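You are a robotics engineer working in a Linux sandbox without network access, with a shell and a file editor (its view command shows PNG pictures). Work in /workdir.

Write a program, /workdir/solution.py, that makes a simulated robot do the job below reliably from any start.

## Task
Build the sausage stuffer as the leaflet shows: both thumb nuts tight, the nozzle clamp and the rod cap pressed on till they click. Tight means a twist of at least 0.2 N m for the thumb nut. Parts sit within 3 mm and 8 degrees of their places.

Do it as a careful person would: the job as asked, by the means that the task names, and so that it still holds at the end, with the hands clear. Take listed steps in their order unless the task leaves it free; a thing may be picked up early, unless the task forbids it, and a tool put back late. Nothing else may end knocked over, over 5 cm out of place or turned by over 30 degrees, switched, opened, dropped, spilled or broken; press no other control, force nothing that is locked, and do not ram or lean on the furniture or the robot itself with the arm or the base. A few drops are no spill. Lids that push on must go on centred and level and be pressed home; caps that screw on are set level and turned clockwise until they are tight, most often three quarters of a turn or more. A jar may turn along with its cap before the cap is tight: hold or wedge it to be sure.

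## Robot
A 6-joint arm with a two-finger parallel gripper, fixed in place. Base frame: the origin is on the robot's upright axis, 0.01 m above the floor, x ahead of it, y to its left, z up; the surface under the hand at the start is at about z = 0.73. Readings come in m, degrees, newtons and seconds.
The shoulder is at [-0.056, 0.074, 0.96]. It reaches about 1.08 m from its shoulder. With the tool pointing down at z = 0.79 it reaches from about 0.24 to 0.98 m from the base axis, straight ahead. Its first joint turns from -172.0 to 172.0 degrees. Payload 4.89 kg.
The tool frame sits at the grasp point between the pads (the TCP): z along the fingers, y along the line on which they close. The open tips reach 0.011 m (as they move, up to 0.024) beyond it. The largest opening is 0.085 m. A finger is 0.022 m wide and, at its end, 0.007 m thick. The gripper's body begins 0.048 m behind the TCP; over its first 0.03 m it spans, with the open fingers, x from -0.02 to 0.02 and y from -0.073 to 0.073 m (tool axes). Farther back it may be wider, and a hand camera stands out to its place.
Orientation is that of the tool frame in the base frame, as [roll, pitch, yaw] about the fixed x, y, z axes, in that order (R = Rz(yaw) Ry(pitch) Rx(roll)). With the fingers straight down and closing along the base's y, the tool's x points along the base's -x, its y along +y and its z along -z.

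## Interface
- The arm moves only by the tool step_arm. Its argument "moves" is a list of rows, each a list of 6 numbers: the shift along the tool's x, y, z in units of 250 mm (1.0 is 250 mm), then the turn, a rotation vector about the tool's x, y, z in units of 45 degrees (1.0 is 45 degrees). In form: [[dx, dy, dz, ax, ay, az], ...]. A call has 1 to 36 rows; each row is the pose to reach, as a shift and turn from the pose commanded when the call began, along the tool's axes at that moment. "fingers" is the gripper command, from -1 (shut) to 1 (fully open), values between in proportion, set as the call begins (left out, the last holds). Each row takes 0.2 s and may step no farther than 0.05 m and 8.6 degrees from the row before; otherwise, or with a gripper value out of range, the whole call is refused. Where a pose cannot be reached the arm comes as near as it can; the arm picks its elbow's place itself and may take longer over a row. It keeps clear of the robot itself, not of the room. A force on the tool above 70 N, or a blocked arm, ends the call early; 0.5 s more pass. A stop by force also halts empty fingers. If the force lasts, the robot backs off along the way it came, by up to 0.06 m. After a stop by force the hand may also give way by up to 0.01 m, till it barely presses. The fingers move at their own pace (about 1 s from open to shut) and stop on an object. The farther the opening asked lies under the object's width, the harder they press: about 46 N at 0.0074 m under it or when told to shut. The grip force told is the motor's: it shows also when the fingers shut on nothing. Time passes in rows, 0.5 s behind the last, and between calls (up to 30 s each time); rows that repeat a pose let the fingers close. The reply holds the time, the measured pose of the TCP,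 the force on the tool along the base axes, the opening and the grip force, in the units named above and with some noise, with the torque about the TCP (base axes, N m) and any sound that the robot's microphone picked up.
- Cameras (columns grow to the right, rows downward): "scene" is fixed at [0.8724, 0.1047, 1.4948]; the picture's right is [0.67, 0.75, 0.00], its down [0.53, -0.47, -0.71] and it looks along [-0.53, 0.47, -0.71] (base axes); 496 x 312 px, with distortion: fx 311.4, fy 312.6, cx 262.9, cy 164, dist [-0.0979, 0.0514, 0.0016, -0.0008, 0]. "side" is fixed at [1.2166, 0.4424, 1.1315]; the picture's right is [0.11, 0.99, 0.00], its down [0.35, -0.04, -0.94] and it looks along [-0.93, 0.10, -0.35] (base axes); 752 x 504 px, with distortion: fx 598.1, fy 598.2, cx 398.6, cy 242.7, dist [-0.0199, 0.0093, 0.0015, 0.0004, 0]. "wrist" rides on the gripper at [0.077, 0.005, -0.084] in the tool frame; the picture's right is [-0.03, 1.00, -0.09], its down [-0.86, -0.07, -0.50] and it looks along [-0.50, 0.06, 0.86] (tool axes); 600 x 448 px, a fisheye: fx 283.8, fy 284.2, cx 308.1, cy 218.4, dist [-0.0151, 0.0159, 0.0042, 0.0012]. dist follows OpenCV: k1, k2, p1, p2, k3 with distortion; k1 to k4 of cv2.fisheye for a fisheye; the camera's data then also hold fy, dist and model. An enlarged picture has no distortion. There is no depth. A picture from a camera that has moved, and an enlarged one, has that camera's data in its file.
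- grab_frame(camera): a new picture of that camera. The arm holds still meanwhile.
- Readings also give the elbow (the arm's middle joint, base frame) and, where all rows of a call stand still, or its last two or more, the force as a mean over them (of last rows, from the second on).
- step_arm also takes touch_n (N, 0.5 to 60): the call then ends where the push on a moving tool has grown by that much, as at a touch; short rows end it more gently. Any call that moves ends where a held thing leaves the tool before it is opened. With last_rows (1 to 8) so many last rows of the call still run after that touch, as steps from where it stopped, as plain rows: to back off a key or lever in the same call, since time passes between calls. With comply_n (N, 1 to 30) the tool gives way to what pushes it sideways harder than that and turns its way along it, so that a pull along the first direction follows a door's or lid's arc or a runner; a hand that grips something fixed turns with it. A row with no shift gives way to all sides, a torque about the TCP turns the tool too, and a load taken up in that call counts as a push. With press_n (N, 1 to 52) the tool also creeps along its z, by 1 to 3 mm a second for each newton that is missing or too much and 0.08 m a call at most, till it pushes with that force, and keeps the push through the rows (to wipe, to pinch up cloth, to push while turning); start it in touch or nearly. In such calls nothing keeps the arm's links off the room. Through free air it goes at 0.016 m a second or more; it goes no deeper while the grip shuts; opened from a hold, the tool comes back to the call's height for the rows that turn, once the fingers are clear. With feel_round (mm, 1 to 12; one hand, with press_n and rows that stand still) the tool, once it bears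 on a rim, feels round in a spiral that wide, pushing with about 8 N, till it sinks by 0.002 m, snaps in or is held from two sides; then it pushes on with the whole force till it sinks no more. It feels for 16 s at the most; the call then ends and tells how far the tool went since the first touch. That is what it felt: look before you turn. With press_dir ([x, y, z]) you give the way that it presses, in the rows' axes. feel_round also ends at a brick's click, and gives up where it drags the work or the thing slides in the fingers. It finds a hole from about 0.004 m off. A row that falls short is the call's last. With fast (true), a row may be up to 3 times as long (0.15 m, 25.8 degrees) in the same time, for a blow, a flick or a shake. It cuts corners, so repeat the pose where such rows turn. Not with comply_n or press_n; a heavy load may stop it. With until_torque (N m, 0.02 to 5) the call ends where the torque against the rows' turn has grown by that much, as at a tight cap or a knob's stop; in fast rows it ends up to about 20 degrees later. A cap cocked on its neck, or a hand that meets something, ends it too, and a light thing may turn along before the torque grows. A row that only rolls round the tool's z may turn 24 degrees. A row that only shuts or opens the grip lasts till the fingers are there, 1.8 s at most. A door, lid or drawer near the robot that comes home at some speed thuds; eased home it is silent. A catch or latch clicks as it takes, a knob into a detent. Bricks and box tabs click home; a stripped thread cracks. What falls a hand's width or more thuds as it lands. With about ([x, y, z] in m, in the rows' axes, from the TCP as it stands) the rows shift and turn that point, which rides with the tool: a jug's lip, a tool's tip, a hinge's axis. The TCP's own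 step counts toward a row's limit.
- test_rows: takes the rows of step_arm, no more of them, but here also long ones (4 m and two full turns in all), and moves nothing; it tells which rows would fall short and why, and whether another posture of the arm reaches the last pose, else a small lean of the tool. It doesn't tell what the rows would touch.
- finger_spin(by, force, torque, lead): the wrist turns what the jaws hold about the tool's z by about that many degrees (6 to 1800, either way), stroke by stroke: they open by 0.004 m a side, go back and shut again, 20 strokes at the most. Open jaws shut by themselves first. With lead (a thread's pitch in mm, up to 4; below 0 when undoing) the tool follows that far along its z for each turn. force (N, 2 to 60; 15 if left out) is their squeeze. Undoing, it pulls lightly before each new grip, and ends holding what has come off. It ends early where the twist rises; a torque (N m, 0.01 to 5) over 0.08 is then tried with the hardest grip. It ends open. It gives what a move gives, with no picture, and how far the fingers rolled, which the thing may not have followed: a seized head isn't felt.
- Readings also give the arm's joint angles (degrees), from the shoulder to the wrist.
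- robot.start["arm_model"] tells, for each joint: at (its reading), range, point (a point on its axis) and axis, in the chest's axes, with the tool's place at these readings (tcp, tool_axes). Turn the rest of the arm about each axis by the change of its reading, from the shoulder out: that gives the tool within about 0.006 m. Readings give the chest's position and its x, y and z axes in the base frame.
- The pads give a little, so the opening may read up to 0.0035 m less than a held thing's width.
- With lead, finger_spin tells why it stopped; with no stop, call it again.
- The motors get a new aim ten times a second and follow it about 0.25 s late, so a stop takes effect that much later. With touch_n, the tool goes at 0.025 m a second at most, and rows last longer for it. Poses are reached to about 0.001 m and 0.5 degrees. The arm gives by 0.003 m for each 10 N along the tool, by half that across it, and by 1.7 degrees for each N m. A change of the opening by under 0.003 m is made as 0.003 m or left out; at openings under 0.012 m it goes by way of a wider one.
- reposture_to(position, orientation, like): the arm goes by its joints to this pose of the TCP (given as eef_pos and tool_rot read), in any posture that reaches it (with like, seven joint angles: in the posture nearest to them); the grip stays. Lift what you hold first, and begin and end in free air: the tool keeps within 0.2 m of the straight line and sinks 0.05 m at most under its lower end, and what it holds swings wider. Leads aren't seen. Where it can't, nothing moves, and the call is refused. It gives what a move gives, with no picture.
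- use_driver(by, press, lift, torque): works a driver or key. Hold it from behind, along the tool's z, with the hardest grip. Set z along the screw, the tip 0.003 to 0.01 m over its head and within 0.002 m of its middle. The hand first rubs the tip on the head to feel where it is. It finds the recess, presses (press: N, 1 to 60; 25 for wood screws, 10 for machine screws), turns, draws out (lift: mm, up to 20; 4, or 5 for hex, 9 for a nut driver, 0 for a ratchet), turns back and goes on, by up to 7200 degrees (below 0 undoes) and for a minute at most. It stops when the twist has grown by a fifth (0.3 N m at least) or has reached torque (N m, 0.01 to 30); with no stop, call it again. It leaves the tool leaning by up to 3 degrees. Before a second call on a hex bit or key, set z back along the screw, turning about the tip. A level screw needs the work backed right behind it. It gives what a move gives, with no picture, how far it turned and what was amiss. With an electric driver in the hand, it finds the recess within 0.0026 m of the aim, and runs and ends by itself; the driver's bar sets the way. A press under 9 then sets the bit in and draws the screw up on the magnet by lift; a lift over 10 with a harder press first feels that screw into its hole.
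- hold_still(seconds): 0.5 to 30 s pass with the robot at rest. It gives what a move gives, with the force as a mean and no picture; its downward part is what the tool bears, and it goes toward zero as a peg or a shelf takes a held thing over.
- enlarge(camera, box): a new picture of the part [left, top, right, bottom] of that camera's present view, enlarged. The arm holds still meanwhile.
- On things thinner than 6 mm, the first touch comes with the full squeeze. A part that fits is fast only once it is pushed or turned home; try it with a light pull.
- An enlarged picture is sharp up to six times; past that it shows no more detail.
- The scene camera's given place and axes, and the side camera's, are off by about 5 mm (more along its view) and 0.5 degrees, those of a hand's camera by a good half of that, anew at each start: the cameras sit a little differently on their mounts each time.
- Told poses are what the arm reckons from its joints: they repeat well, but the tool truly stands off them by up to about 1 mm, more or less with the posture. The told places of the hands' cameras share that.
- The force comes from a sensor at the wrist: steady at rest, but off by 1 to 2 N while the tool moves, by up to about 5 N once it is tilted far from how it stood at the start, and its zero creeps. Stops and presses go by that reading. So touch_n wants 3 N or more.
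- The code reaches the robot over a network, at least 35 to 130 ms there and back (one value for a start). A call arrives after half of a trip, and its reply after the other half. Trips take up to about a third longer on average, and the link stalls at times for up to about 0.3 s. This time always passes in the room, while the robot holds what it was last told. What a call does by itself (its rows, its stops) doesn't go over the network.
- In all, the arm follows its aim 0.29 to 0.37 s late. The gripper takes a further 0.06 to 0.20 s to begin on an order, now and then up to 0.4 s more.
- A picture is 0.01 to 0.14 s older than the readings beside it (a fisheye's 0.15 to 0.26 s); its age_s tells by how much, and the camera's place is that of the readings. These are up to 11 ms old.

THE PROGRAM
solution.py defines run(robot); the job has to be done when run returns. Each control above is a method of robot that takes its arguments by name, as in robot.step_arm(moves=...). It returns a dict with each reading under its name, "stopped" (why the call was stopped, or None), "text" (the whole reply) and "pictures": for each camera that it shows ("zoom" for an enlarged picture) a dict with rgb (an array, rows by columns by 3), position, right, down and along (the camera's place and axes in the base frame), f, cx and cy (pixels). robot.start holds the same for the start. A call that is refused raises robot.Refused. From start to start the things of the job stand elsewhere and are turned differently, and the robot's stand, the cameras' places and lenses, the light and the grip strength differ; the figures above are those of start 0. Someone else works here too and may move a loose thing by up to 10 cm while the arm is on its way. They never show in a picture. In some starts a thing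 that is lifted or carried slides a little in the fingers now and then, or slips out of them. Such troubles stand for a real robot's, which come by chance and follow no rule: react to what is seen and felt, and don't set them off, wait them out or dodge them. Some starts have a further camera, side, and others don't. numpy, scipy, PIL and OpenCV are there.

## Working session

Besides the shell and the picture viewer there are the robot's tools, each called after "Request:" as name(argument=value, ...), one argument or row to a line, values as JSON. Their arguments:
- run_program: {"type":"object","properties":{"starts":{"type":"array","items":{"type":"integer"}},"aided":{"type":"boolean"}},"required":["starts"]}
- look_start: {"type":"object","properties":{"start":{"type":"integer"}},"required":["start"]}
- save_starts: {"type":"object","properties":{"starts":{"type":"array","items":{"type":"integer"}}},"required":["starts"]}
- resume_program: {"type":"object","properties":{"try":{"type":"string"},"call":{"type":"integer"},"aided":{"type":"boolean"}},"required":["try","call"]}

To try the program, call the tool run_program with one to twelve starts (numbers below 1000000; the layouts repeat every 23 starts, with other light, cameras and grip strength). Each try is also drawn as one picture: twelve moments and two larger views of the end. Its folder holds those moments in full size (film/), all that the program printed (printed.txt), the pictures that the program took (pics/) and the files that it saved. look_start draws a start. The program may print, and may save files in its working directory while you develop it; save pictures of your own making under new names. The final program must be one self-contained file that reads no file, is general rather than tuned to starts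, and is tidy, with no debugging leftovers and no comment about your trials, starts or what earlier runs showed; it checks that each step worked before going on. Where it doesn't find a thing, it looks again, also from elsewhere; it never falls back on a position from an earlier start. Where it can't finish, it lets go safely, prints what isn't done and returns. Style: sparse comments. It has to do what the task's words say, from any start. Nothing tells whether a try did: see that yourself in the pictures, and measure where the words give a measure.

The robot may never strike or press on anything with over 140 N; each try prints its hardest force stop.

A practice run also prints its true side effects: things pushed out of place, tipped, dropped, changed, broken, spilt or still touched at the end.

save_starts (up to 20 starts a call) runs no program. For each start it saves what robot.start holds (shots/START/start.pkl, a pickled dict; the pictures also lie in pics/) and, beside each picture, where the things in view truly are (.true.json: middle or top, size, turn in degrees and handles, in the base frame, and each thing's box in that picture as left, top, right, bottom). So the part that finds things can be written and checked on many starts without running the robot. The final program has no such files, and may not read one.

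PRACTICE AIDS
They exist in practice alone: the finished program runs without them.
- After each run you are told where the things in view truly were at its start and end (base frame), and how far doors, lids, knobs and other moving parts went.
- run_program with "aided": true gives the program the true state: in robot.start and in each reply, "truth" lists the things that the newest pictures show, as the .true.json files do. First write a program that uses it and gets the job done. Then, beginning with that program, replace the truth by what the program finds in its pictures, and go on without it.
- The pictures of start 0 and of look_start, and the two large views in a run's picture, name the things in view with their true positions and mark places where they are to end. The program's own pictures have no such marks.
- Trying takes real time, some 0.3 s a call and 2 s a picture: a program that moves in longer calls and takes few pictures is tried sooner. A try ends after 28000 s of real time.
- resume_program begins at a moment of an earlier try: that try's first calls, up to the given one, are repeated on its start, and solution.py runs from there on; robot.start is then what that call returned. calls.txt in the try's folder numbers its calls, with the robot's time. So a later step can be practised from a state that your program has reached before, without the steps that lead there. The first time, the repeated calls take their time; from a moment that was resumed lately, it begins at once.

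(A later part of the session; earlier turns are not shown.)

```bash
cd /workdir && cat src/0*.py src/10_geometry.py src/20_kit.py
```

```text
"""Builds the sausage stuffer. Lengths are in mm, angles in degrees, forces in N."""
from collections import namedtuple
from functools import cache
from itertools import chain, islice, product

import cv2
import numpy as np
from scipy.spatial import cKDTree
from scipy.spatial.transform import Rotation

X, Y, Z = np.eye(3)
LIFT = 0.08
norm = np.linalg.norm


# ---------------------------------------------------------------- geometry

def unit(v):
    v = np.asarray(v, float)
    return v / (norm(v, axis=-1, keepdims=True) + 1e-12)


def spin(vector):
    """Rotation matrix of a rotation vector in radians."""
    return cv2.Rodrigues(np.asarray(vector, float))[0]


def turn(axis, degrees):
    return spin(unit(axis) * np.radians(degrees))


def turn_vector(R):
    return Rotation.from_matrix(R).as_rotvec(degrees=True)


def angle(a, b):
    return np.degrees(np.arccos(np.clip(unit(a) @ unit(b), -1, 1)))


def swing(a, b):
    """The least rotation that takes direction a to direction b."""
    axis = np.cross(a, b)
    if norm(axis) < 1e-9:
        axis = np.cross(a, X if abs(a[0]) < 0.9 else Y)
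    return turn(axis, angle(a, b))


def heading(v):
    return np.degrees(np.arctan2(v[1], v[0]))


def spread(a, b, step):
    """Points at the middles of equal pieces of the line from a to b."""
    n = max(1, int(round(norm(b - a) / step)))
    return a + ((np.arange(n) + 0.5) / n)[:, None] * (b - a)


def spokes(radius, step):
    a = np.linspace(0, 2 * np.pi, max(10, int(2 * np.pi * radius / step)), endpoint=False)
    return np.stack([np.cos(a), np.sin(a), 0 * a], 1)


class Pose:
    def __init__(self, p=(0, 0, 0), R=None):
        self.p = np.array(p, float)
        self.R = np.eye(3) if R is None else R

    def __matmul__(self, other):
        if isinstance(other, Pose):
            return Pose(self.p + self.R @ other.p, self.R @ other.R)
        return np.asarray(other, float) @ self.R.T + self.p

    def __add__(self, shift):
        return Pose(self.p + shift, self.R)

    @property
    def inv(self):
        return Pose(-self.p @ self.R, self.R.T)

    @property
    def axis(self):
        return self.R[:, 2]

    def turned(self, R, about):
        return Pose(about + R @ (self.p - about), R @ self.R)

    def toward(self, other, share):
        rotation = np.radians(turn_vector(self.R.T @ other.R))
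        return Pose(self.p + share * (other.p - self.p), self.R @ spin(share * rotation))

    def gap(self, other):
        return norm(other.p - self.p), norm(turn_vector(self.R.T @ other.R))


class Lathe:
    """Solid of revolution; corners (r, z[, chamfer]) run counter-clockwise. At z = soft it has no crease."""

    def __init__(self, corners, x=0, y=0, soft=np.inf):
        self.at, self.soft = Pose([x, y, 0]), soft
        plain = np.array([c[:2] for c in corners], float)
        cut = []
        for i, c in enumerate(corners):
            if not any(c[2:]):
                cut.append(plain[i])
            else:
                cut += [plain[i] + c[2] * unit(plain[j % len(plain)] - plain[i]) for j in (i - 1, i + 1)]
        self.plain, self.cut = plain, np.array(cut)

    def outline(self, eye, step, fine):
        """Edge points, their tangents, small steps off the surface, and which lie on the silhouette."""
        v = self.cut if fine else self.plain
        d = unit(np.roll(v, -1, 0) - v)
        normals = np.stack([d[:, 1], -d[:, 0]], 1)
        far, bearing = np.hypot(eye[0], eye[1]), np.arctan2(eye[1], eye[0])
        for i, (r, z) in enumerate(v):
            if r <= 0:
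                continue
            out = spokes(r, step)
            sight = np.stack([out @ eye - r, np.full(len(out), eye[2] - z)], 1)
            before, after = sight @ normals[i - 1] > 0, sight @ normals[i] > 0
            seen = before ^ after if abs(z - self.soft) < 0.01 else before | after
            out, mid = out[seen], LIFT * unit(normals[i - 1] + normals[i])
            yield r * out + z * Z, out[:, [1, 0, 2]] * [-1, 1, 0], mid[0] * out + mid[1] * Z, (before ^ after)[seen]
            (nr, nz), (r2, z2) = normals[i], v[(i + 1) % len(v)]
            offset = nr * r - nz * (eye[2] - z)
            if nr > 0.3 and z2 - z > 1.5 and abs(offset) < nr * far:
                for a in bearing + np.arccos(offset / (nr * far)) * np.array([-1, 1]):
                    out = np.array([np.cos(a), np.sin(a), 0])
                    P = spread(r * out + z * Z, r2 * out + z2 * Z, step / max(0.2, far / norm(eye - z * Z)))
                    ones = np.ones((len(P), 1))
                    yield P, ones * (d[i, 0] * out + d[i, 1] * Z), ones * LIFT * out, ones[:, 0] > 0

    def blocks(self, P, D, fine=False):
        """Which of the lines from P to P + D cross the surface."""
        a = self.cut if fine else self.plain
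        b = np.roll(a, -1, 0)
        flat = np.abs(a[:, 1] - b[:, 1]) < 1e-6
        side = ~flat & (a[:, 0] + b[:, 0] > 0)
        pp, pd, dd = ((u[:, :2] * w[:, :2]).sum(1)[:, None] for u, w in ((P, P), (P, D), (D, D)))
        pz, dz = P[:, 2:], D[:, 2:] + 1e-9
        t = (a[flat, 1] - pz) / dz
        r2 = pp + t * (2 * pd + t * dd)
        hit = ((t > 0) & (t < 1) & ((r2 - a[flat, 0] ** 2) * (r2 - b[flat, 0] ** 2) < 0)).any(1)
        a, b = a[side], b[side]
        k = (b[:, 0] - a[:, 0]) / (b[:, 1] - a[:, 1])
        r0, r1 = a[:, 0] + k * (pz - a[:, 1]), k * dz
        qa, qb = dd - r1 * r1 + 1e-9, pd - r0 * r1
        disc = qb * qb - qa * (pp - r0 * r0)
        root = np.sqrt(np.maximum(disc, 0))
        for t in ((-qb - root) / qa, (-qb + root) / qa):
            z = pz + t * dz
            hit |= ((disc > 0) & (t > 0) & (t < 1) & ((z - a[:, 1]) * (z - b[:, 1]) < 0)).any(1)
        return hit

    def skin(self, step):
        """Surface points and their normals."""
        for a, b in zip(self.plain, np.roll(self.plain, -1, 0)):
            d = unit(b - a)
            for r, z in spread(a, b, step) if a[0] + b[0] > 0 else ():
                out = spokes(r, step)
                yield r * out + z * Z, d[1] * out - d[0] * Z

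    def corners(self):
        (r, top), bottom = self.plain.max(0), self.plain[:, 1].min()
        return np.array([[-r, -r, bottom], [r, r, top]])

    def rims(self, step):
        return [r * spokes(r, step) + z * Z for r, z in self.plain if r > 0]

    def distance(self, P):
        q = np.column_stack([norm(P[:, :2], axis=1), P[:, 2]])[:, None] - self.plain
        d = np.roll(self.plain, -1, 0) - self.plain
        t = np.clip((q * d).sum(2) / (d * d).sum(1), 0, 1)
        gaps = norm(q - t[..., None] * d, axis=2)[:, 2 * self.plain[:, 0] + d[:, 0] > 0].min(1)
        t = q[..., 1] / (d[:, 1] + 1e-9)
        return np.where(((t > 0) & (t < 1) & (q[..., 0] < t * d[:, 0])).sum(1) % 2, -gaps, gaps)


class Block:
    """Box with rounded edges and upright holes (x, radius) along its middle line."""

    def __init__(self, xs, ys, zs, rounding=0.0, holes=(), at=None):
        self.at = at or Pose()
        self.lo, self.hi = np.sort(np.array([xs, ys, zs], float)).T
        self.rounding, self.holes = rounding, holes

    def edges(self):
        for k in range(3):
            i, j = (k + 1) % 3, (k + 2) % 3
            for si in (-1, 1):
                for sj in (-1, 1):
                    m, n, t = si * np.eye(3)[i], sj * np.eye(3)[j], np.eye(3)[k]
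                    mid, half = (self.lo + self.hi) / 2, (self.hi - self.lo) / 2
                    yield mid + half * (m + n - t), mid + half * (m + n + t), m, n

    def outline(self, eye, step, fine):
        for a, b, m, n in self.edges():
            first, second = (eye - a) @ m > 0, (eye - a) @ n > 0
            if first or second:
                t = unit(b - a)
                P = spread(a, b, step / max(0.2, np.sqrt(1 - (t @ unit(eye - a)) ** 2)))
                ones = np.ones((len(P), 1))
                out = unit(np.cross(t, eye - a) if first != second else m + n)
                inset = self.rounding * (m + n - out * np.sign(out @ (m + n)))
                yield P - inset, ones * t, ones * (inset + LIFT * (m + n)), np.full(len(P), first != second)
        for z, up in ((self.lo[2], -1), (self.hi[2], 1)):
            for x, r in self.holes if (eye[2] - z) * up > 0 else ():
                out = spokes(r, step)
                yield r * out + [x, 0, z], out[:, [1, 0, 2]] * [-1, 1, 0], 0 * out + LIFT * up * Z, out[:, 2] == 0

    def blocks(self, P, D, fine=False):
        a, b = (self.lo - P) / (D + 1e-9), (self.hi - P) / (D + 1e-9)
        near, far = np.minimum(a, b).max(1), np.maximum(a, b).min(1)
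        return (near < far) & (far > 0) & (near < 1)

    def skin(self, step):
        for k in range(3):
            i, j = (k + 1) % 3, (k + 2) % 3
            u, v = np.meshgrid(*(spread(self.lo[[m]], self.hi[[m]], step) for m in (i, j)))
            for level, sign in ((self.lo[k], -1), (self.hi[k], 1)):
                P = np.zeros((u.size, 3))
                P[:, i], P[:, j], P[:, k] = u.ravel(), v.ravel(), level
                for x, r in self.holes:
                    P = P[np.hypot(P[:, 0] - x, P[:, 1]) > r]
                yield P, 0 * P + sign * np.eye(3)[k]

    def corners(self):
        return np.array(list(product(*zip(self.lo, self.hi))))

    def rims(self, step):
        return [np.linspace(a, b, int(norm(b - a) / step) + 2) for a, b, _, _ in self.edges()]

    def distance(self, P):
        q = np.maximum(self.lo - P, P - self.hi)
        return norm(np.maximum(q, 0), axis=1) + np.minimum(q.max(1), 0)


Grip = namedtuple("Grip", "low high width x y yaw", defaults=(0, 0, 0))


class Shape:
    """Solids that make up one thing. Its grips close along y, turned by their yaw."""

    def __init__(self, solids, colour="any", grips=(), two_way=False, limp=False):
        self.solids, self.colour, self.grips, self.two_way, self.limp = solids, colour, grips, two_way, limp
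        self.round = len(solids) == 1 and isinstance(solids[0], Lathe)
        self.corners = box = np.concatenate([s.at @ s.corners() for s in solids])
        self.size, self.middle = np.ptp(box, axis=0), (box.min(0) + box.max(0)) / 2
        self.extent = np.hypot(*self.size[::2]) / 2

    @cache
    def skin(self, step):
        pieces = [(s.at @ P, N @ s.at.R.T) for s in self.solids for P, N in s.skin(step)]
        return [np.concatenate(c) for c in zip(*pieces)]

    @cache
    def rims(self, step):
        return np.concatenate([s.at @ P for s in self.solids for P in s.rims(step)])


class Body:
    """A shape at a pose and a scale."""

    def __init__(self, shape, pose, scale=1.0):
        self.shape, self.pose, self.scale = shape, pose, scale
        self.size, self.middle, self.extent = scale * shape.size, self.world(shape.middle), scale * shape.extent

    def moved(self, pose):
        return Body(self.shape, pose, self.scale)

    def __add__(self, shift):
        return self.moved(self.pose + shift)

    def local(self, P):
        return (self.pose.inv @ P) / self.scale

    def world(self, P):
        return self.pose @ (np.asarray(P, float) * self.scale)

    def hides(self, P, eye, fine=False):
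        hidden = np.zeros(len(P), bool)
        if not (norm(np.cross(unit(P - eye), self.middle - eye), axis=1) < norm(self.size) / 2).any():
            return hidden
        P, eye = self.local(P), self.local(eye)
        for s in self.shape.solids:
            hidden |= s.blocks(s.at.inv @ P, (eye - P) @ s.at.R, fine)
        return hidden

    def outline(self, eye, step, fine=True):
        pieces = [(s.at @ P, T @ s.at.R.T, N @ s.at.R.T, rim) for s in self.shape.solids
                  for P, T, N, rim in s.outline(s.at.inv @ self.local(eye), step, fine)]
        P, T, N, rim = (np.concatenate(c) for c in zip(*pieces))
        seen = ~self.hides(self.world(P + N), eye, fine)
        return self.world(P[seen]), T[seen] @ self.pose.R.T, rim[seen]

    def skin(self, step):
        P, N = self.shape.skin(step)
        return self.world(P), N @ self.pose.R.T

    def rims(self, step=2.0):
        return self.world(self.shape.rims(step))

    def cloud(self, step=6.0):
        return np.concatenate([self.rims(step / 2), self.skin(step)[0]])

    @property
    def foot(self):
        return self.rims()[:, 2].min()

    @property
    def top(self):
        return self.rims()[:, 2].max()

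    def distance(self, P):
        P = self.local(P)
        return self.scale * np.min([s.distance(s.at.inv @ P) for s in self.shape.solids], axis=0)


# ---------------------------------------------------------------- the kit, at nominal size

def ring(bore, radius, height, lead=1.2):
    return [Lathe([(bore, 0, lead), (radius, 0, 0.5), (radius, height, 0.5), (bore, height, lead)])]


def post(radius, z0, z1, chamfer, x=0, y=0):
    return Lathe([(0, z0), (radius, z0), (radius, z1, chamfer), (0, z1)], x, y, z1 - chamfer)


def nozzle(radius):
    return [Lathe([(radius - 3, 0, 0.7), (16, 0), (16, 5), (radius, 5), (radius, 79.7), (radius - 3, 79.7, 0.7)])]


def flanged(bore, lower, step, upper, height):
    shoulder = [(lower, step), (upper, step, 0.5)] if upper > lower else [(lower, step, 0.5), (upper, step)]
    return [Lathe([(bore, 0, 1.2), (lower, 0, 0.5), *shoulder, (upper, height, 0.5), (bore, height, 1.2)])]


def both_sides(make):
    return [make(side) for side in (-1, 1)]


SHAPES = {
    "yoke": Shape([Block((-88, 88), (-18, 18), (0, 12), 0.3, ((-72, 4.8), (0, 10.7), (72, 4.8)))], "red",
                  [Grip(0, 12, 36, x) for x in (0, -15, 15, -32, 32)], True),
    "gasket": Shape(ring(39.4, 46, 6), "black", [Grip(0, 6, 8, y=42.7)], True, limp=True),
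    "seal": Shape(ring(28.7, 38.4, 8), "orange", [Grip(0, 8, 10.5, y=33.3)], True),
    "piston": Shape([Lathe([(0, 0), (37.6, 0), (37.6, 8), (28, 8), (28, 16, 1.2), (6, 16), (6, 135, 1), (4, 135),
                            (4, 163, 1), (0, 163)], soft=14.8)], "pale", [Grip(60, 135, 12)]),
    "barrel": Shape(ring(39.4, 42.6, 95), "any", [Grip(0, 95, 4.8, y=40.7)], True),
    "disc": Shape(flanged(6.75, 36.4, 4, 13, 18), "pale", [Grip(4, 18, 26), Grip(0, 4, 72.8)]),
    "blue nozzle": Shape(nozzle(14), "blue", [Grip(5, 80, 28)]),
    "white nozzle": Shape(nozzle(11), "pale", [Grip(5, 80, 22)]),
    "yellow nozzle": Shape(nozzle(8), "yellow", [Grip(5, 80, 16)]),
    "palm grip": Shape(ring(4.55, 28, 18), "wood", [Grip(0, 18, 56)], True),
    "sleeve": Shape(ring(4.6, 9.5, 74.7), "black", [Grip(0, 74.7, 19)], True),
    "clamp": Shape([Block((-27, 27), (-9, 9), (0, 13), 0.3, ((-19, 3.8), (19, 3.8)))], "black",
                   [Grip(0, 13, 18), Grip(0, 13, 54, yaw=90)], True),
    "buffer": Shape(ring(6.8, 14, 14), "green", [Grip(0, 14, 28)], True),
    "bush": Shape(flanged(6.75, 10, 11, 16, 21), "yellow", [Grip(11, 21, 32), Grip(0, 11, 20)]),
    "nut": Shape([Lathe([(4.35, 0, 0.8), (9, 0), (9, 5), (14.77, 5), (14.77, 17), (4.35, 17, 0.8)])], "black",
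                 [Grip(5, 17, 29.5)]),
    "cap": Shape([Lathe([(4.3, 0), (10, 0), (10, 11.5), (9, 14.7), (4.5, 18), (0, 18), (0, 11), (4.3, 11)], soft=18)],
                 "red", [Grip(0, 12, 20)]),
    "washer": Shape(ring(4.55, 11, 3, 0.8), "pale", [Grip(0, 3, 22)], True),
}
BASE = Shape([Block((-105, 105), (-105, 65), (2.5, 12), 2.3), post(47.1, 12, 46, 0.2), post(38.3, 46, 62, 1.3),
              post(9.9, 62, 66, 1.15), post(10, 12, 30, 1, 78, -75), post(4, 12, 30, 1, -78, -75),
              Block((-16, 16), (-57.8, -42), (12, 44), 1), Block((-8, 8), (-103, -97), (12, 17), 0.5),
              *both_sides(lambda s: Lathe([(0, 12), (12.9, 12), (9.4, 72), (0, 72)], 72 * s)),
              *both_sides(lambda s: post(4, 72, 179.4, 1, 72 * s)),
              *both_sides(lambda s: Block((11.9 * s, 26 * s), (-74, -64.9), (12, 46), 1)),
              *both_sides(lambda s: post(3, 46, 55, 0.8, 19 * s, -69.4))], "red")
BOARD = Block((-350, 350), (-200, 120), (-9, 0))
STICK = 7.6
STICKS = Shape([Block((x - 4, x + 4), (y - half, y + half), (0, STICK)) for x, y, half in (
    (-215, 60, 40), (-147, 60, 40), (262, 62, 32), (319, 62, 32), (192, -36, 21), (283, -36, 21),
    (135, -160, 14), (191, -160, 14))] + [post(4, 0, 24, 0.5, x, -100) for x in (150, 200)], "wood")
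LABEL = np.array(list(product(range(-30, 31, 2), range(53, 62, 2), [12.3])))
KEEP_OUT = Shape([Block((-260, 340), (0, 400), (0, 330), at=Pose([0, 135, -9], turn(X, -22))),
                  Block((-900, -470), (0, 500), (-9, 130)), Block((-900, 900), (330, 900), (-9, 900))])

# gate: height above its place at which a part starts to engage; drop: how far above it the hand may let go.
Step = namedtuple("Step", "name place gate drop action", defaults=(0, "lay"))
STEPS = [
    Step("white nozzle", Pose([0, -58.9, 28], turn(X, 90)), 33),
    Step("clamp", Pose([0, -69.4, 46]), 9, action="click"),
    Step("gasket", Pose([0, 0, 46]), 16, 19.5),
    Step("piston", Pose([0, 0, 62]), 4),
    Step("seal", Pose([0, 0, 70]), 8, 11),
    Step("disc", Pose([0, 0, 78]), 119),
    Step("barrel", Pose([0, 0, 52]), 30),
    *both_sides(lambda s: Step("sleeve", Pose([-72 * s, 0, 72]), 107.4)),
    Step("yoke", Pose([0, 0, 147]), 32.4),
    Step("bush", Pose([0, 0, 148]), 49),
    *both_sides(lambda s: Step("washer", Pose([-72 * s, 0, 159]), 20.4, 4)),
    *both_sides(lambda s: Step("nut", Pose([-72 * s, 0, 162]), 17.4, action="screw")),
    Step("buffer", Pose([0, 0, 169]), 28),
    Step("palm grip", Pose([0, 0, 197]), 28),
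    Step("cap", Pose([0, 0, 215]), 10, action="click"),
    Step("blue nozzle", Pose([78, -75, 12]), 18),
    Step("yellow nozzle", Pose([-78, -75, 12]), 18),
]cat: 'src/0*.py': No such file or directory
```

```bash
cd /workdir && cat src/30_vision.py src/35_scene.py
```

```text
# ---------------------------------------------------------------- pictures

class View:
    """A picture with its camera; `mount` corrects the camera's told pose."""

    def __init__(self, data, mount=None, white=150.0):
        self.data, self.rgb, self.white, self.screens = data, data["rgb"], white, []
        u, _, vt = np.linalg.svd(np.column_stack([data["right"], data["down"], data["along"]]))
        self.told = Pose(1000 * np.asarray(data["position"]), u @ vt)
        self.pose = self.told @ (mount or Pose())
        self.focus = np.array([data["f"], data.get("fy", data["f"])])
        self.centre = np.array([data["cx"], data["cy"]]) - 0.5
        self.size = np.array(self.rgb.shape[1::-1])
        self.maps = {}

    def project(self, P):
        x, y, z = np.moveaxis(self.pose.inv @ P, -1, 0)
        k, model = self.data.get("dist"), self.data.get("model")
        if model == "fisheye":
            r = np.hypot(x, y) + 1e-9
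            t = np.arctan2(r, z)
            t = t * (1 + k[0] * t ** 2 + k[1] * t ** 4 + k[2] * t ** 6 + k[3] * t ** 8)
            u, v = x / r * t, y / r * t
        else:
            u, v = x / np.maximum(z, 1e-3), y / np.maximum(z, 1e-3)
            if k is not None:
                r2 = np.minimum(u * u + v * v, 2)
                g = 1 + k[0] * r2 + k[1] * r2 ** 2 + k[4] * r2 ** 3
                u, v = (u * g + 2 * k[2] * u * v + k[3] * (r2 + 2 * u * u),
                        v * g + 2 * k[3] * u * v + k[2] * (r2 + 2 * v * v))
        return np.stack([u, v], -1) * self.focus + self.centre

    def inside(self, uv, margin=0):
        return ((uv >= margin) & (uv <= self.size - 1 - margin)).all(-1)

    def sees(self, P, others=()):
        seen = self.inside(self.project(P), 3)
        for body in self.screens + list(others):
            if seen.any():
                seen[seen] = ~body.hides(P[seen], self.pose.p)
        return seen

    def grain(self, p):
        """Millimetres per pixel at a point."""
        across = unit(np.cross(p - self.pose.p, self.pose.R[:, 1]))
        return 1 / max(norm(self.project(p + across) - self.project(p)), 1e-3)

    def sample(self, uv):
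        uv = uv.astype(np.float32)
        return cv2.remap(self.rgb, uv[..., 0], uv[..., 1], cv2.INTER_LINEAR,
                         borderMode=cv2.BORDER_REPLICATE).astype(np.float32)

    def edge_maps(self, slack):
        """For eight directions: the strongest edge of that direction within `slack` pixels."""
        if "edges" not in self.maps:
            image = cv2.GaussianBlur(self.rgb.astype(np.float32), (0, 0), 0.8)
            gx, gy = (hue_weighted(cv2.Sobel(image, -1, *d) / 4, image) for d in ((1, 0), (0, 1)))
            xx, yy, xy = (gx * gx).sum(2), (gy * gy).sum(2), (gx * gy).sum(2)
            power = np.sqrt(np.hypot(xx - yy, 2 * xy))
            power = np.maximum(power - 0.8 * cv2.blur(np.minimum(power, 0.15), (9, 9)), 0)
            self.maps["edges"] = ((255 * edge_strength(1.4 * power)).astype(np.uint8),
                                  (np.arctan2(2 * xy, xx - yy) / np.pi * 64 % 128).astype(np.uint8))
        if slack not in self.maps:
            strength, direction = self.maps["edges"]
            kernel = cv2.getStructuringElement(cv2.MORPH_ELLIPSE, (2 * slack + 1,) * 2)
            off = np.abs((np.arange(129) + 0.5 - 16 * np.arange(8)[:, None] + 64) % 128 - 64)
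            shares = np.clip(2.2 - off / 8, 0, 1).astype(np.float32)
            near = (cv2.dilate((strength * share[direction]).astype(np.uint8), kernel) for share in shares)
            self.maps[slack] = np.stack([cv2.blur(m, (slack | 1,) * 2)[::2, ::2] for m in near])
        return self.maps[slack]

    def colour_map(self, colour):
        if colour not in self.maps:
            small = cv2.blur(self.rgb, (3, 3))[::2, ::2]
            self.maps[colour] = (255 * looks(colour, small / self.white)).astype(np.uint8)[None]
        return self.maps[colour]

    def gather(self, maps, layers, P, shifts):
        """Sum of half-size maps under the points P, and how many were in the picture, for each shift."""
        K = np.array([[self.focus[0], 0, self.centre[0] + 1], [0, self.focus[1], self.centre[1] + 1], [0, 0, 2]])
        a, b = ((self.pose.inv @ P) @ K.T).astype(np.float32), (shifts @ self.pose.R @ K.T).astype(np.float32)
        depth = a[:, 2, None] + b[:, 2]
        u, v = (((a[:, k, None] + b[:, k]) / depth).astype(np.int32) for k in (0, 1))
        _, rows, columns = maps.shape
        inside = (u >= 0) & (u < columns) & (v >= 0) & (v < rows)
        index = (v * columns + u) * inside
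        if "open" not in self.maps:
            mask = np.ones((rows, columns), np.uint8)
            for body in self.screens:
                for solid in body.shape.solids:
                    corners = self.project(body.world(solid.at @ solid.corners())) / 2
                    cv2.fillConvexPoly(mask, cv2.convexHull(np.clip(corners, -9999, 9999).astype(np.int32)), 0)
            self.maps["open"] = mask.ravel() > 0
        inside &= self.maps["open"][index]
        return (maps.ravel()[index + (layers * rows * columns)[:, None]] * inside).sum(0) / 255, inside.sum(0)


def hue_weighted(change, level):
    """A relative colour change; hue counts for more than brightness, which shadows alter."""
    change = change / (level + 30)
    grey = change.mean(-1, keepdims=True)
    return 0.58 * grey + 1.4 * (change - grey)


def edge_strength(contrast):
    return contrast ** 2 / (contrast ** 2 + 0.1 ** 2)


def ramp(x, zero, one):
    return np.clip((x - zero) / (one - zero), 0, 1)


HUES = {"red": (3, 12), "orange": (25, 9), "yellow": (48, 14), "green": (118, 20), "blue": (222, 18)}


def looks(colour, rgb):
    """How far pixels have a named colour; white is (1, 1, 1)."""
    hue, saturation, value = np.moveaxis(cv2.cvtColor(rgb.astype(np.float32), cv2.COLOR_RGB2HSV), -1, 0)
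    if colour == "black":
        return ramp(value, 0.6, 0.38) * ramp(saturation * value, 0.17, 0.08)
    if colour == "pale":
        return ramp(value, 0.35, 0.55) * ramp(saturation, 0.3, 0.17)
    if colour == "wood":
        return ramp(value, 0.35, 0.55) * ramp(abs(saturation - 0.48), 0.35, 0.2) * ramp(abs(hue - 38), 30, 18)
    if colour == "any":
        return 0.9 + 0 * value
    middle, width = HUES[colour]
    strong = ramp(saturation, 0.45, 0.65) if middle < 90 else ramp(saturation, 0.2, 0.4)
    return ramp(abs((hue - middle + 180) % 360 - 180), width + 9, width) * strong * ramp(value, 0.05, 0.15)


def match_edges(view, P, T, reach):
    """Looks for an edge across each outline point: direction, offset in mm, and strength."""
    across = unit(np.cross(P - view.pose.p, T))
    uv = view.project(P)
    tangent = unit(view.project(P + 0.1 * T) - uv)
    normal = tangent[:, ::-1] * [-1, 1]
    per_mm = ((view.project(P + 0.1 * across) - uv) * normal).sum(1) * 10
    pixels = reach * np.median(np.abs(per_mm))
    stride = max(1.0, pixels / 20)
    count = int(np.ceil(pixels / stride)) + 3
    steps = np.arange(-count, count + 1) * stride
    line = uv[:, None] + steps[:, None] * normal[:, None]
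    strips = view.sample(np.concatenate([line + k * tangent[:, None] for k in (-3, -1.5, 0, 1.5, 3)], 1))
    profile = strips.reshape(len(P), 5, -1, 3).mean(1)
    change = profile[:, 2:] - profile[:, :-2]
    sharp = norm(change, axis=2)
    contrast = norm(hue_weighted(change, (profile[:, 2:] + profile[:, :-2]) / 2), axis=2)[:, 1:-1]
    left, mid, right = sharp[:, :-2], sharp[:, 1:-1], sharp[:, 2:]
    peak = (mid >= left) & (mid > right)
    offset = (steps[2:-2] + stride * 0.5 * (right - left) / np.maximum(2 * mid - left - right, 1e-6)) / per_mm[:, None]
    strength = np.where(peak, edge_strength(contrast), 0)
    pull = strength * np.exp(-0.5 * np.minimum(offset / (0.6 * reach), 9) ** 2)
    best = np.arange(len(P)), pull.argmax(1)
    return across, np.clip(offset[best], -3 * reach, 3 * reach), strength[best]


def edge_evidence(body, view, reach, others):
    """Visible outline points with the edges found across them, or None."""
    grain = view.grain(body.pose.p)
    P, T, rim = body.outline(view.pose.p, max(3 * grain, body.extent / 30), fine=reach <= 1.5)
    seen = view.sees(P, others)
    if seen.sum() < 8:
        return None
    reach = max(reach, 1.5 * grain)
    across, offset, strength = match_edges(view, P[seen], T[seen], reach)
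    return P[seen], across, offset, strength, np.where(rim[seen], 1, 0.5), grain, reach


def fit(body, views, reaches=(3, 2, 1.2, 0.7, 0.5), others=(), shift=10.0, tilt=20.0, yaw=20.0, grow=0.0,
        mount=None):
    """Moves a body onto its edges in the views.

    shift, tilt, yaw and grow say how far it may be off. With `mount`, the
    camera's seat on its bracket is found too, and returned beside the body.
    """
    free = mount is not None
    doubt = np.array([*np.broadcast_to(shift, 3), *np.radians([tilt, tilt, yaw]), grow,
                      3 * free, 3 * free, 6 * free, *[0.01 * free] * 3, *[0.15] * (3 * len(views))]) + 1e-7
    total = np.zeros(len(doubt))
    for reach in reaches:
        A, b = np.diag(doubt ** -2), -total / doubt ** 2
        pivot = body.middle
        for i, view in enumerate(views):
            own = np.r_[:13, 13 + 3 * i:16 + 3 * i]
            if free:
                view.pose = view.told @ mount
            evidence = edge_evidence(body.moved(body.pose + total[own[13:]]), view, reach, others)
            if evidence is None:
                continue
            P, g, offset, strength, worth, grain, within = evidence
            J = np.column_stack([g, np.cross(P - pivot, g), ((P - body.pose.p) * g).sum(1), -g @ view.pose.R,
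                                 -np.cross(P - view.pose.p, g) @ view.pose.R, g])
            w = strength * worth / (1 + (2.5 * offset / within) ** 2) / (0.1 + grain ** 2 + (0.5 * reach) ** 2)
            A[np.ix_(own, own)] += J.T @ (J * w[:, None])
            b[own] += J.T @ (w * offset)
        x = np.linalg.solve(A, b)
        total += x
        body = Body(body.shape, body.pose.turned(spin(x[3:6]), pivot) + x[:3], body.scale * (1 + x[6]))
        if free:
            mount = mount @ Pose(x[7:10], spin(x[10:13]))
    return (body, mount) if free else body


def support(body, views, others=()):
    """The share of a body's outline that lies on sharp edges."""
    found = total = 0
    for view in views:
        evidence = edge_evidence(body, view, 0.6, others)
        if evidence is not None:
            _, _, offset, strength, worth, grain, _ = evidence
            found += (worth * strength * np.exp(-0.5 * offset ** 2 / (0.06 + 0.6 * grain ** 2))).sum()
            total += worth.sum()
    return found / (total + 3)


def facing(body, eye, count):
    """About `count` surface points that the eye sees."""
    P, N = body.skin(body.shape.extent / 8)
    share = np.maximum((unit(eye - P) * N).sum(1) - 0.2, 0) * ~body.hides(P + LIFT * N, eye)
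    return P[np.searchsorted(np.cumsum(share), (np.arange(count) + 0.5) / count * share.sum())]


def tint(body, views, others=()):
    """How far a body shows its colour."""
    found = []
    for view in views:
        P = facing(body, view.pose.p, 40)
        P = P[view.sees(P, others)]
        if len(P):
            found += list(looks(body.shape.colour, view.sample(view.project(P)[None]) / view.white)[0])
    return sum(found) / (len(found) + 1)


def merit(body, views, others=()):
    return support(body, views, others) * (0.3 + 0.7 * min(1, 1.2 * tint(body, views, others)))


def scan(body, views, shifts, slack):
    """How well a body suits the views at each of many shifts."""
    edges, tints = np.zeros((2, 2, len(shifts)))
    views = [view for view in views if view.inside(view.project(body.middle + shifts[::7])).any()]
    for view in views:
        P = facing(body, view.pose.p, 16)
        tints += np.divide(view.gather(view.colour_map(body.shape.colour), np.zeros(len(P), int), P, shifts), len(P))
    shade = tints[0] / (tints[1] + 0.1)
    for view in views if shade.max() > 0.15 else ():
        P, T, _ = body.outline(view.pose.p, body.extent / 5, fine=False)
        du, dv = (view.project(P + T) - view.project(P)).T
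        layers = np.round(np.arctan2(du, -dv) / np.pi * 8).astype(int) % 8
        pixels = min((2, 3, 5, 8, 13), key=lambda n: abs(n - slack / view.grain(body.middle)))
        edges += np.divide(view.gather(view.edge_maps(pixels), layers, P, shifts), len(P))
    return edges[0] / (edges[1] + 0.3) * (0.2 + 0.8 * shade)


def grid(half, step):
    u, v = np.meshgrid(*[np.arange(-half, half + 0.01, step)] * 2)
    return np.column_stack([u.ravel(), v.ravel(), 0 * u.ravel()])


# ---------------------------------------------------------------- what lies where

class Scene:
    """The base with its board, the loose parts and the fitted ones."""

    def __init__(self, base):
        self.base, self.scale = base, base.scale
        self.sticks, self.keep_out = (Body(shape, base.pose, base.scale) for shape in (STICKS, KEEP_OUT))
        self.loose, self.fitted, self.doubted = [], [], []

    def bodies(self, without=None):
        return [body for body in [self.base] + self.fitted + self.loose if body is not without]

    def lacking(self, shape):
        """How many parts of a shape are still to be fitted, but not known to lie anywhere."""
        wanted = sum(SHAPES[step.name] is shape for step in STEPS[len(self.fitted):])
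        return max(wanted - sum(part.shape is shape for part in self.loose), 0)

    def ground(self, P, blur=0.0, inset=0.0):
        """Height of the base plate, the board or the table under points."""
        P, plate = self.base.local(P) * [1, 1, 0], BASE.solids[0]
        height = (BOARD.lo[2] * ramp(BOARD.distance(P - 4 * Z) + inset, 0, blur + 0.01)
                  + plate.hi[2] * (plate.distance(P + 6 * Z) + inset < 0))
        return self.base.pose.p[2] + self.scale * height

    def goal(self, step):
        place = Pose(step.place.p * self.scale, step.place.R)
        return Body(SHAPES[step.name], self.base.pose @ place, self.scale)

    def rise(self, body):
        """How far a body has to rise to be free of all that stands under it or through it."""
        P = np.concatenate([other.rims() for other in [self.base] + self.fitted])
        outline = cv2.convexHull(body.rims()[:, :2].astype(np.float32))[:, 0]
        sides = unit(np.roll(outline, -1, 0) - outline)[:, ::-1] * [1, -1]
        under = (P[:, :2] @ sides.T - (outline * sides).sum(1)).max(1) < 8
        return max(P[under, 2].max(initial=0) - body.foot, 0)

    def white(self, views):
        """The colour of the base's paper label."""
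        P = self.base.world(LABEL)
        found = []
        for view in views:
            seen = view.sees(P, [self.base])
            if seen.mean() > 0.4:
                rgb = view.sample(view.project(P[seen])[None])[0]
                found.append(rgb[rgb.sum(1) >= np.median(rgb.sum(1))].mean(0))
        return np.median(found, axis=0)

    def attitudes(self, shape):
        """Ways a part may lie, the likely ones first."""
        if shape.round:
            tilts = [(0,), (90,), (17, 40)] if shape.two_way else [(0,), (90, 180), (17, 40), (62, 80, 102, 118, 150)]
            return [[turn(Z, yaw) @ turn(X, tilt) for tilt in group
                     for yaw in range(0, 1 if tilt % 180 == 0 else 360, 15 if 45 < tilt < 135 else 45)] for group in tilts]
        leans = [[np.eye(3)], [turn(X, 90), turn(Y, 90)], [turn(X, 25), turn(X, -25), turn(Y, 12), turn(Y, -12)]]
        return [[turn(Z, yaw) @ R for R in group for yaw in range(0, 180, int(400 / shape.extent) + 1)] for group in leans]

    def proposals(self, shape, attitudes, views, tiles, levels):
        flat = grid(60, 4 if shape.extent < 35 else 6)
        found = []
        for R, tile in product(attitudes, tiles):
            body = Body(shape, Pose(R=R), self.scale)
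            body += tile * [1, 1, 0] - [*body.middle[:2], body.foot - self.base.pose.p[2]]
            rise = self.ground(tile + flat, shape.extent) - self.base.pose.p[2] + (3 if shape.size[2] < 12.5 else 0)
            shifts = np.concatenate([flat + (rise[:, None] + level) * Z for level in levels])
            scores = scan(body, views, shifts, 3 if shape.extent < 35 else 5)
            for _ in range(2 + len(levels)):
                best = scores.argmax()
                found.append((scores[best], body + shifts[best]))
                scores[norm(shifts - shifts[best], axis=1) < 16] = 0
        found.sort(key=lambda pair: -pair[0])
        free = (body for score, body in found if score > 0.12 and not self.clashes(body, self.bodies()))
        return list(islice(free, 10 + 2 * len(levels)))

    def clashes(self, body, known):
        """Whether a body takes the place of another, or lies under the ground or behind the leaflet."""
        P = body.rims(4.0)
        if (P[:, 2] < self.ground(P) - 7).mean() > 0.15 or self.keep_out.distance(P).max() < -10:
            return True
        for other in known:
            if norm(other.middle - body.middle) < body.extent + 1.4 * other.extent:
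                if other.shape is body.shape and norm(other.middle - body.middle) < body.size.min() / 2 + 4:
                    return True
                inside = -1.5 if other is self.base or other in self.fitted else 1
                if max((other.distance(P) < inside).mean(), (body.distance(other.rims(4.0)) < inside).mean()) > 0.35:
                    return True
        return False

    def hover(self, body, known):
        """How far a body is from resting on something; below zero if it is sunk into the ground."""
        P = body.cloud()
        gap = (P[:, 2] - self.ground(P, 0, 1.5)).min()
        for other in known + [self.sticks]:
            if gap > 1 and norm(other.middle - body.middle) < body.extent + 1.4 * other.extent:
                gap = min(gap, abs(other.distance(P).min()))
        return gap

    def refine(self, body, views, known, reaches=(5, 4, 3, 2, 1.5, 1, 0.7, 0.5)):
        """A body fitted to the views, after the score that it gets."""
        views = [view for view in views if view.inside(view.project(body.middle), -20)]
        body = fit(body, views, reaches, known, shift=6, tilt=10)
        doubts = sum(old.shape is body.shape and norm(old.middle - body.middle) < 6 for old in self.doubted)
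        return merit(body, views, known) * (0.5 + 0.5 * ramp(abs(self.hover(body, known)), 4.5, 2)) * 0.85 ** doubts, body

    def search(self, shape, count, views, tiles, levels=(0,), least=0.33):
        """Adds up to `count` parts of a shape that the views show in the tiles."""
        found, known = [], self.bodies()
        for attitudes in self.attitudes(shape):
            found += [self.refine(body, views, known) for body in self.proposals(shape, attitudes, views, tiles, levels)]
            found.sort(key=lambda pair: -pair[0])
            chosen = {}
            for score, body in found:
                if score > least and len(chosen) < count and not self.clashes(body, known + list(chosen)):
                    chosen[body] = score
            if len(chosen) == count and min(chosen.values()) > (0.55 if shape.extent < 25 else 0.45):
                break
        self.loose += chosen
        return chosen

    def tiles(self, centre, radius):
        """Middles of squares that cover the table about a point."""
        cells = centre + grid(720, 120)
        local = self.base.local(cells)
        return cells[(norm(cells - centre, axis=1) < radius) & (local[:, 0] > -500) & (np.abs(local[:, 1] + 30) < 280)]
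```

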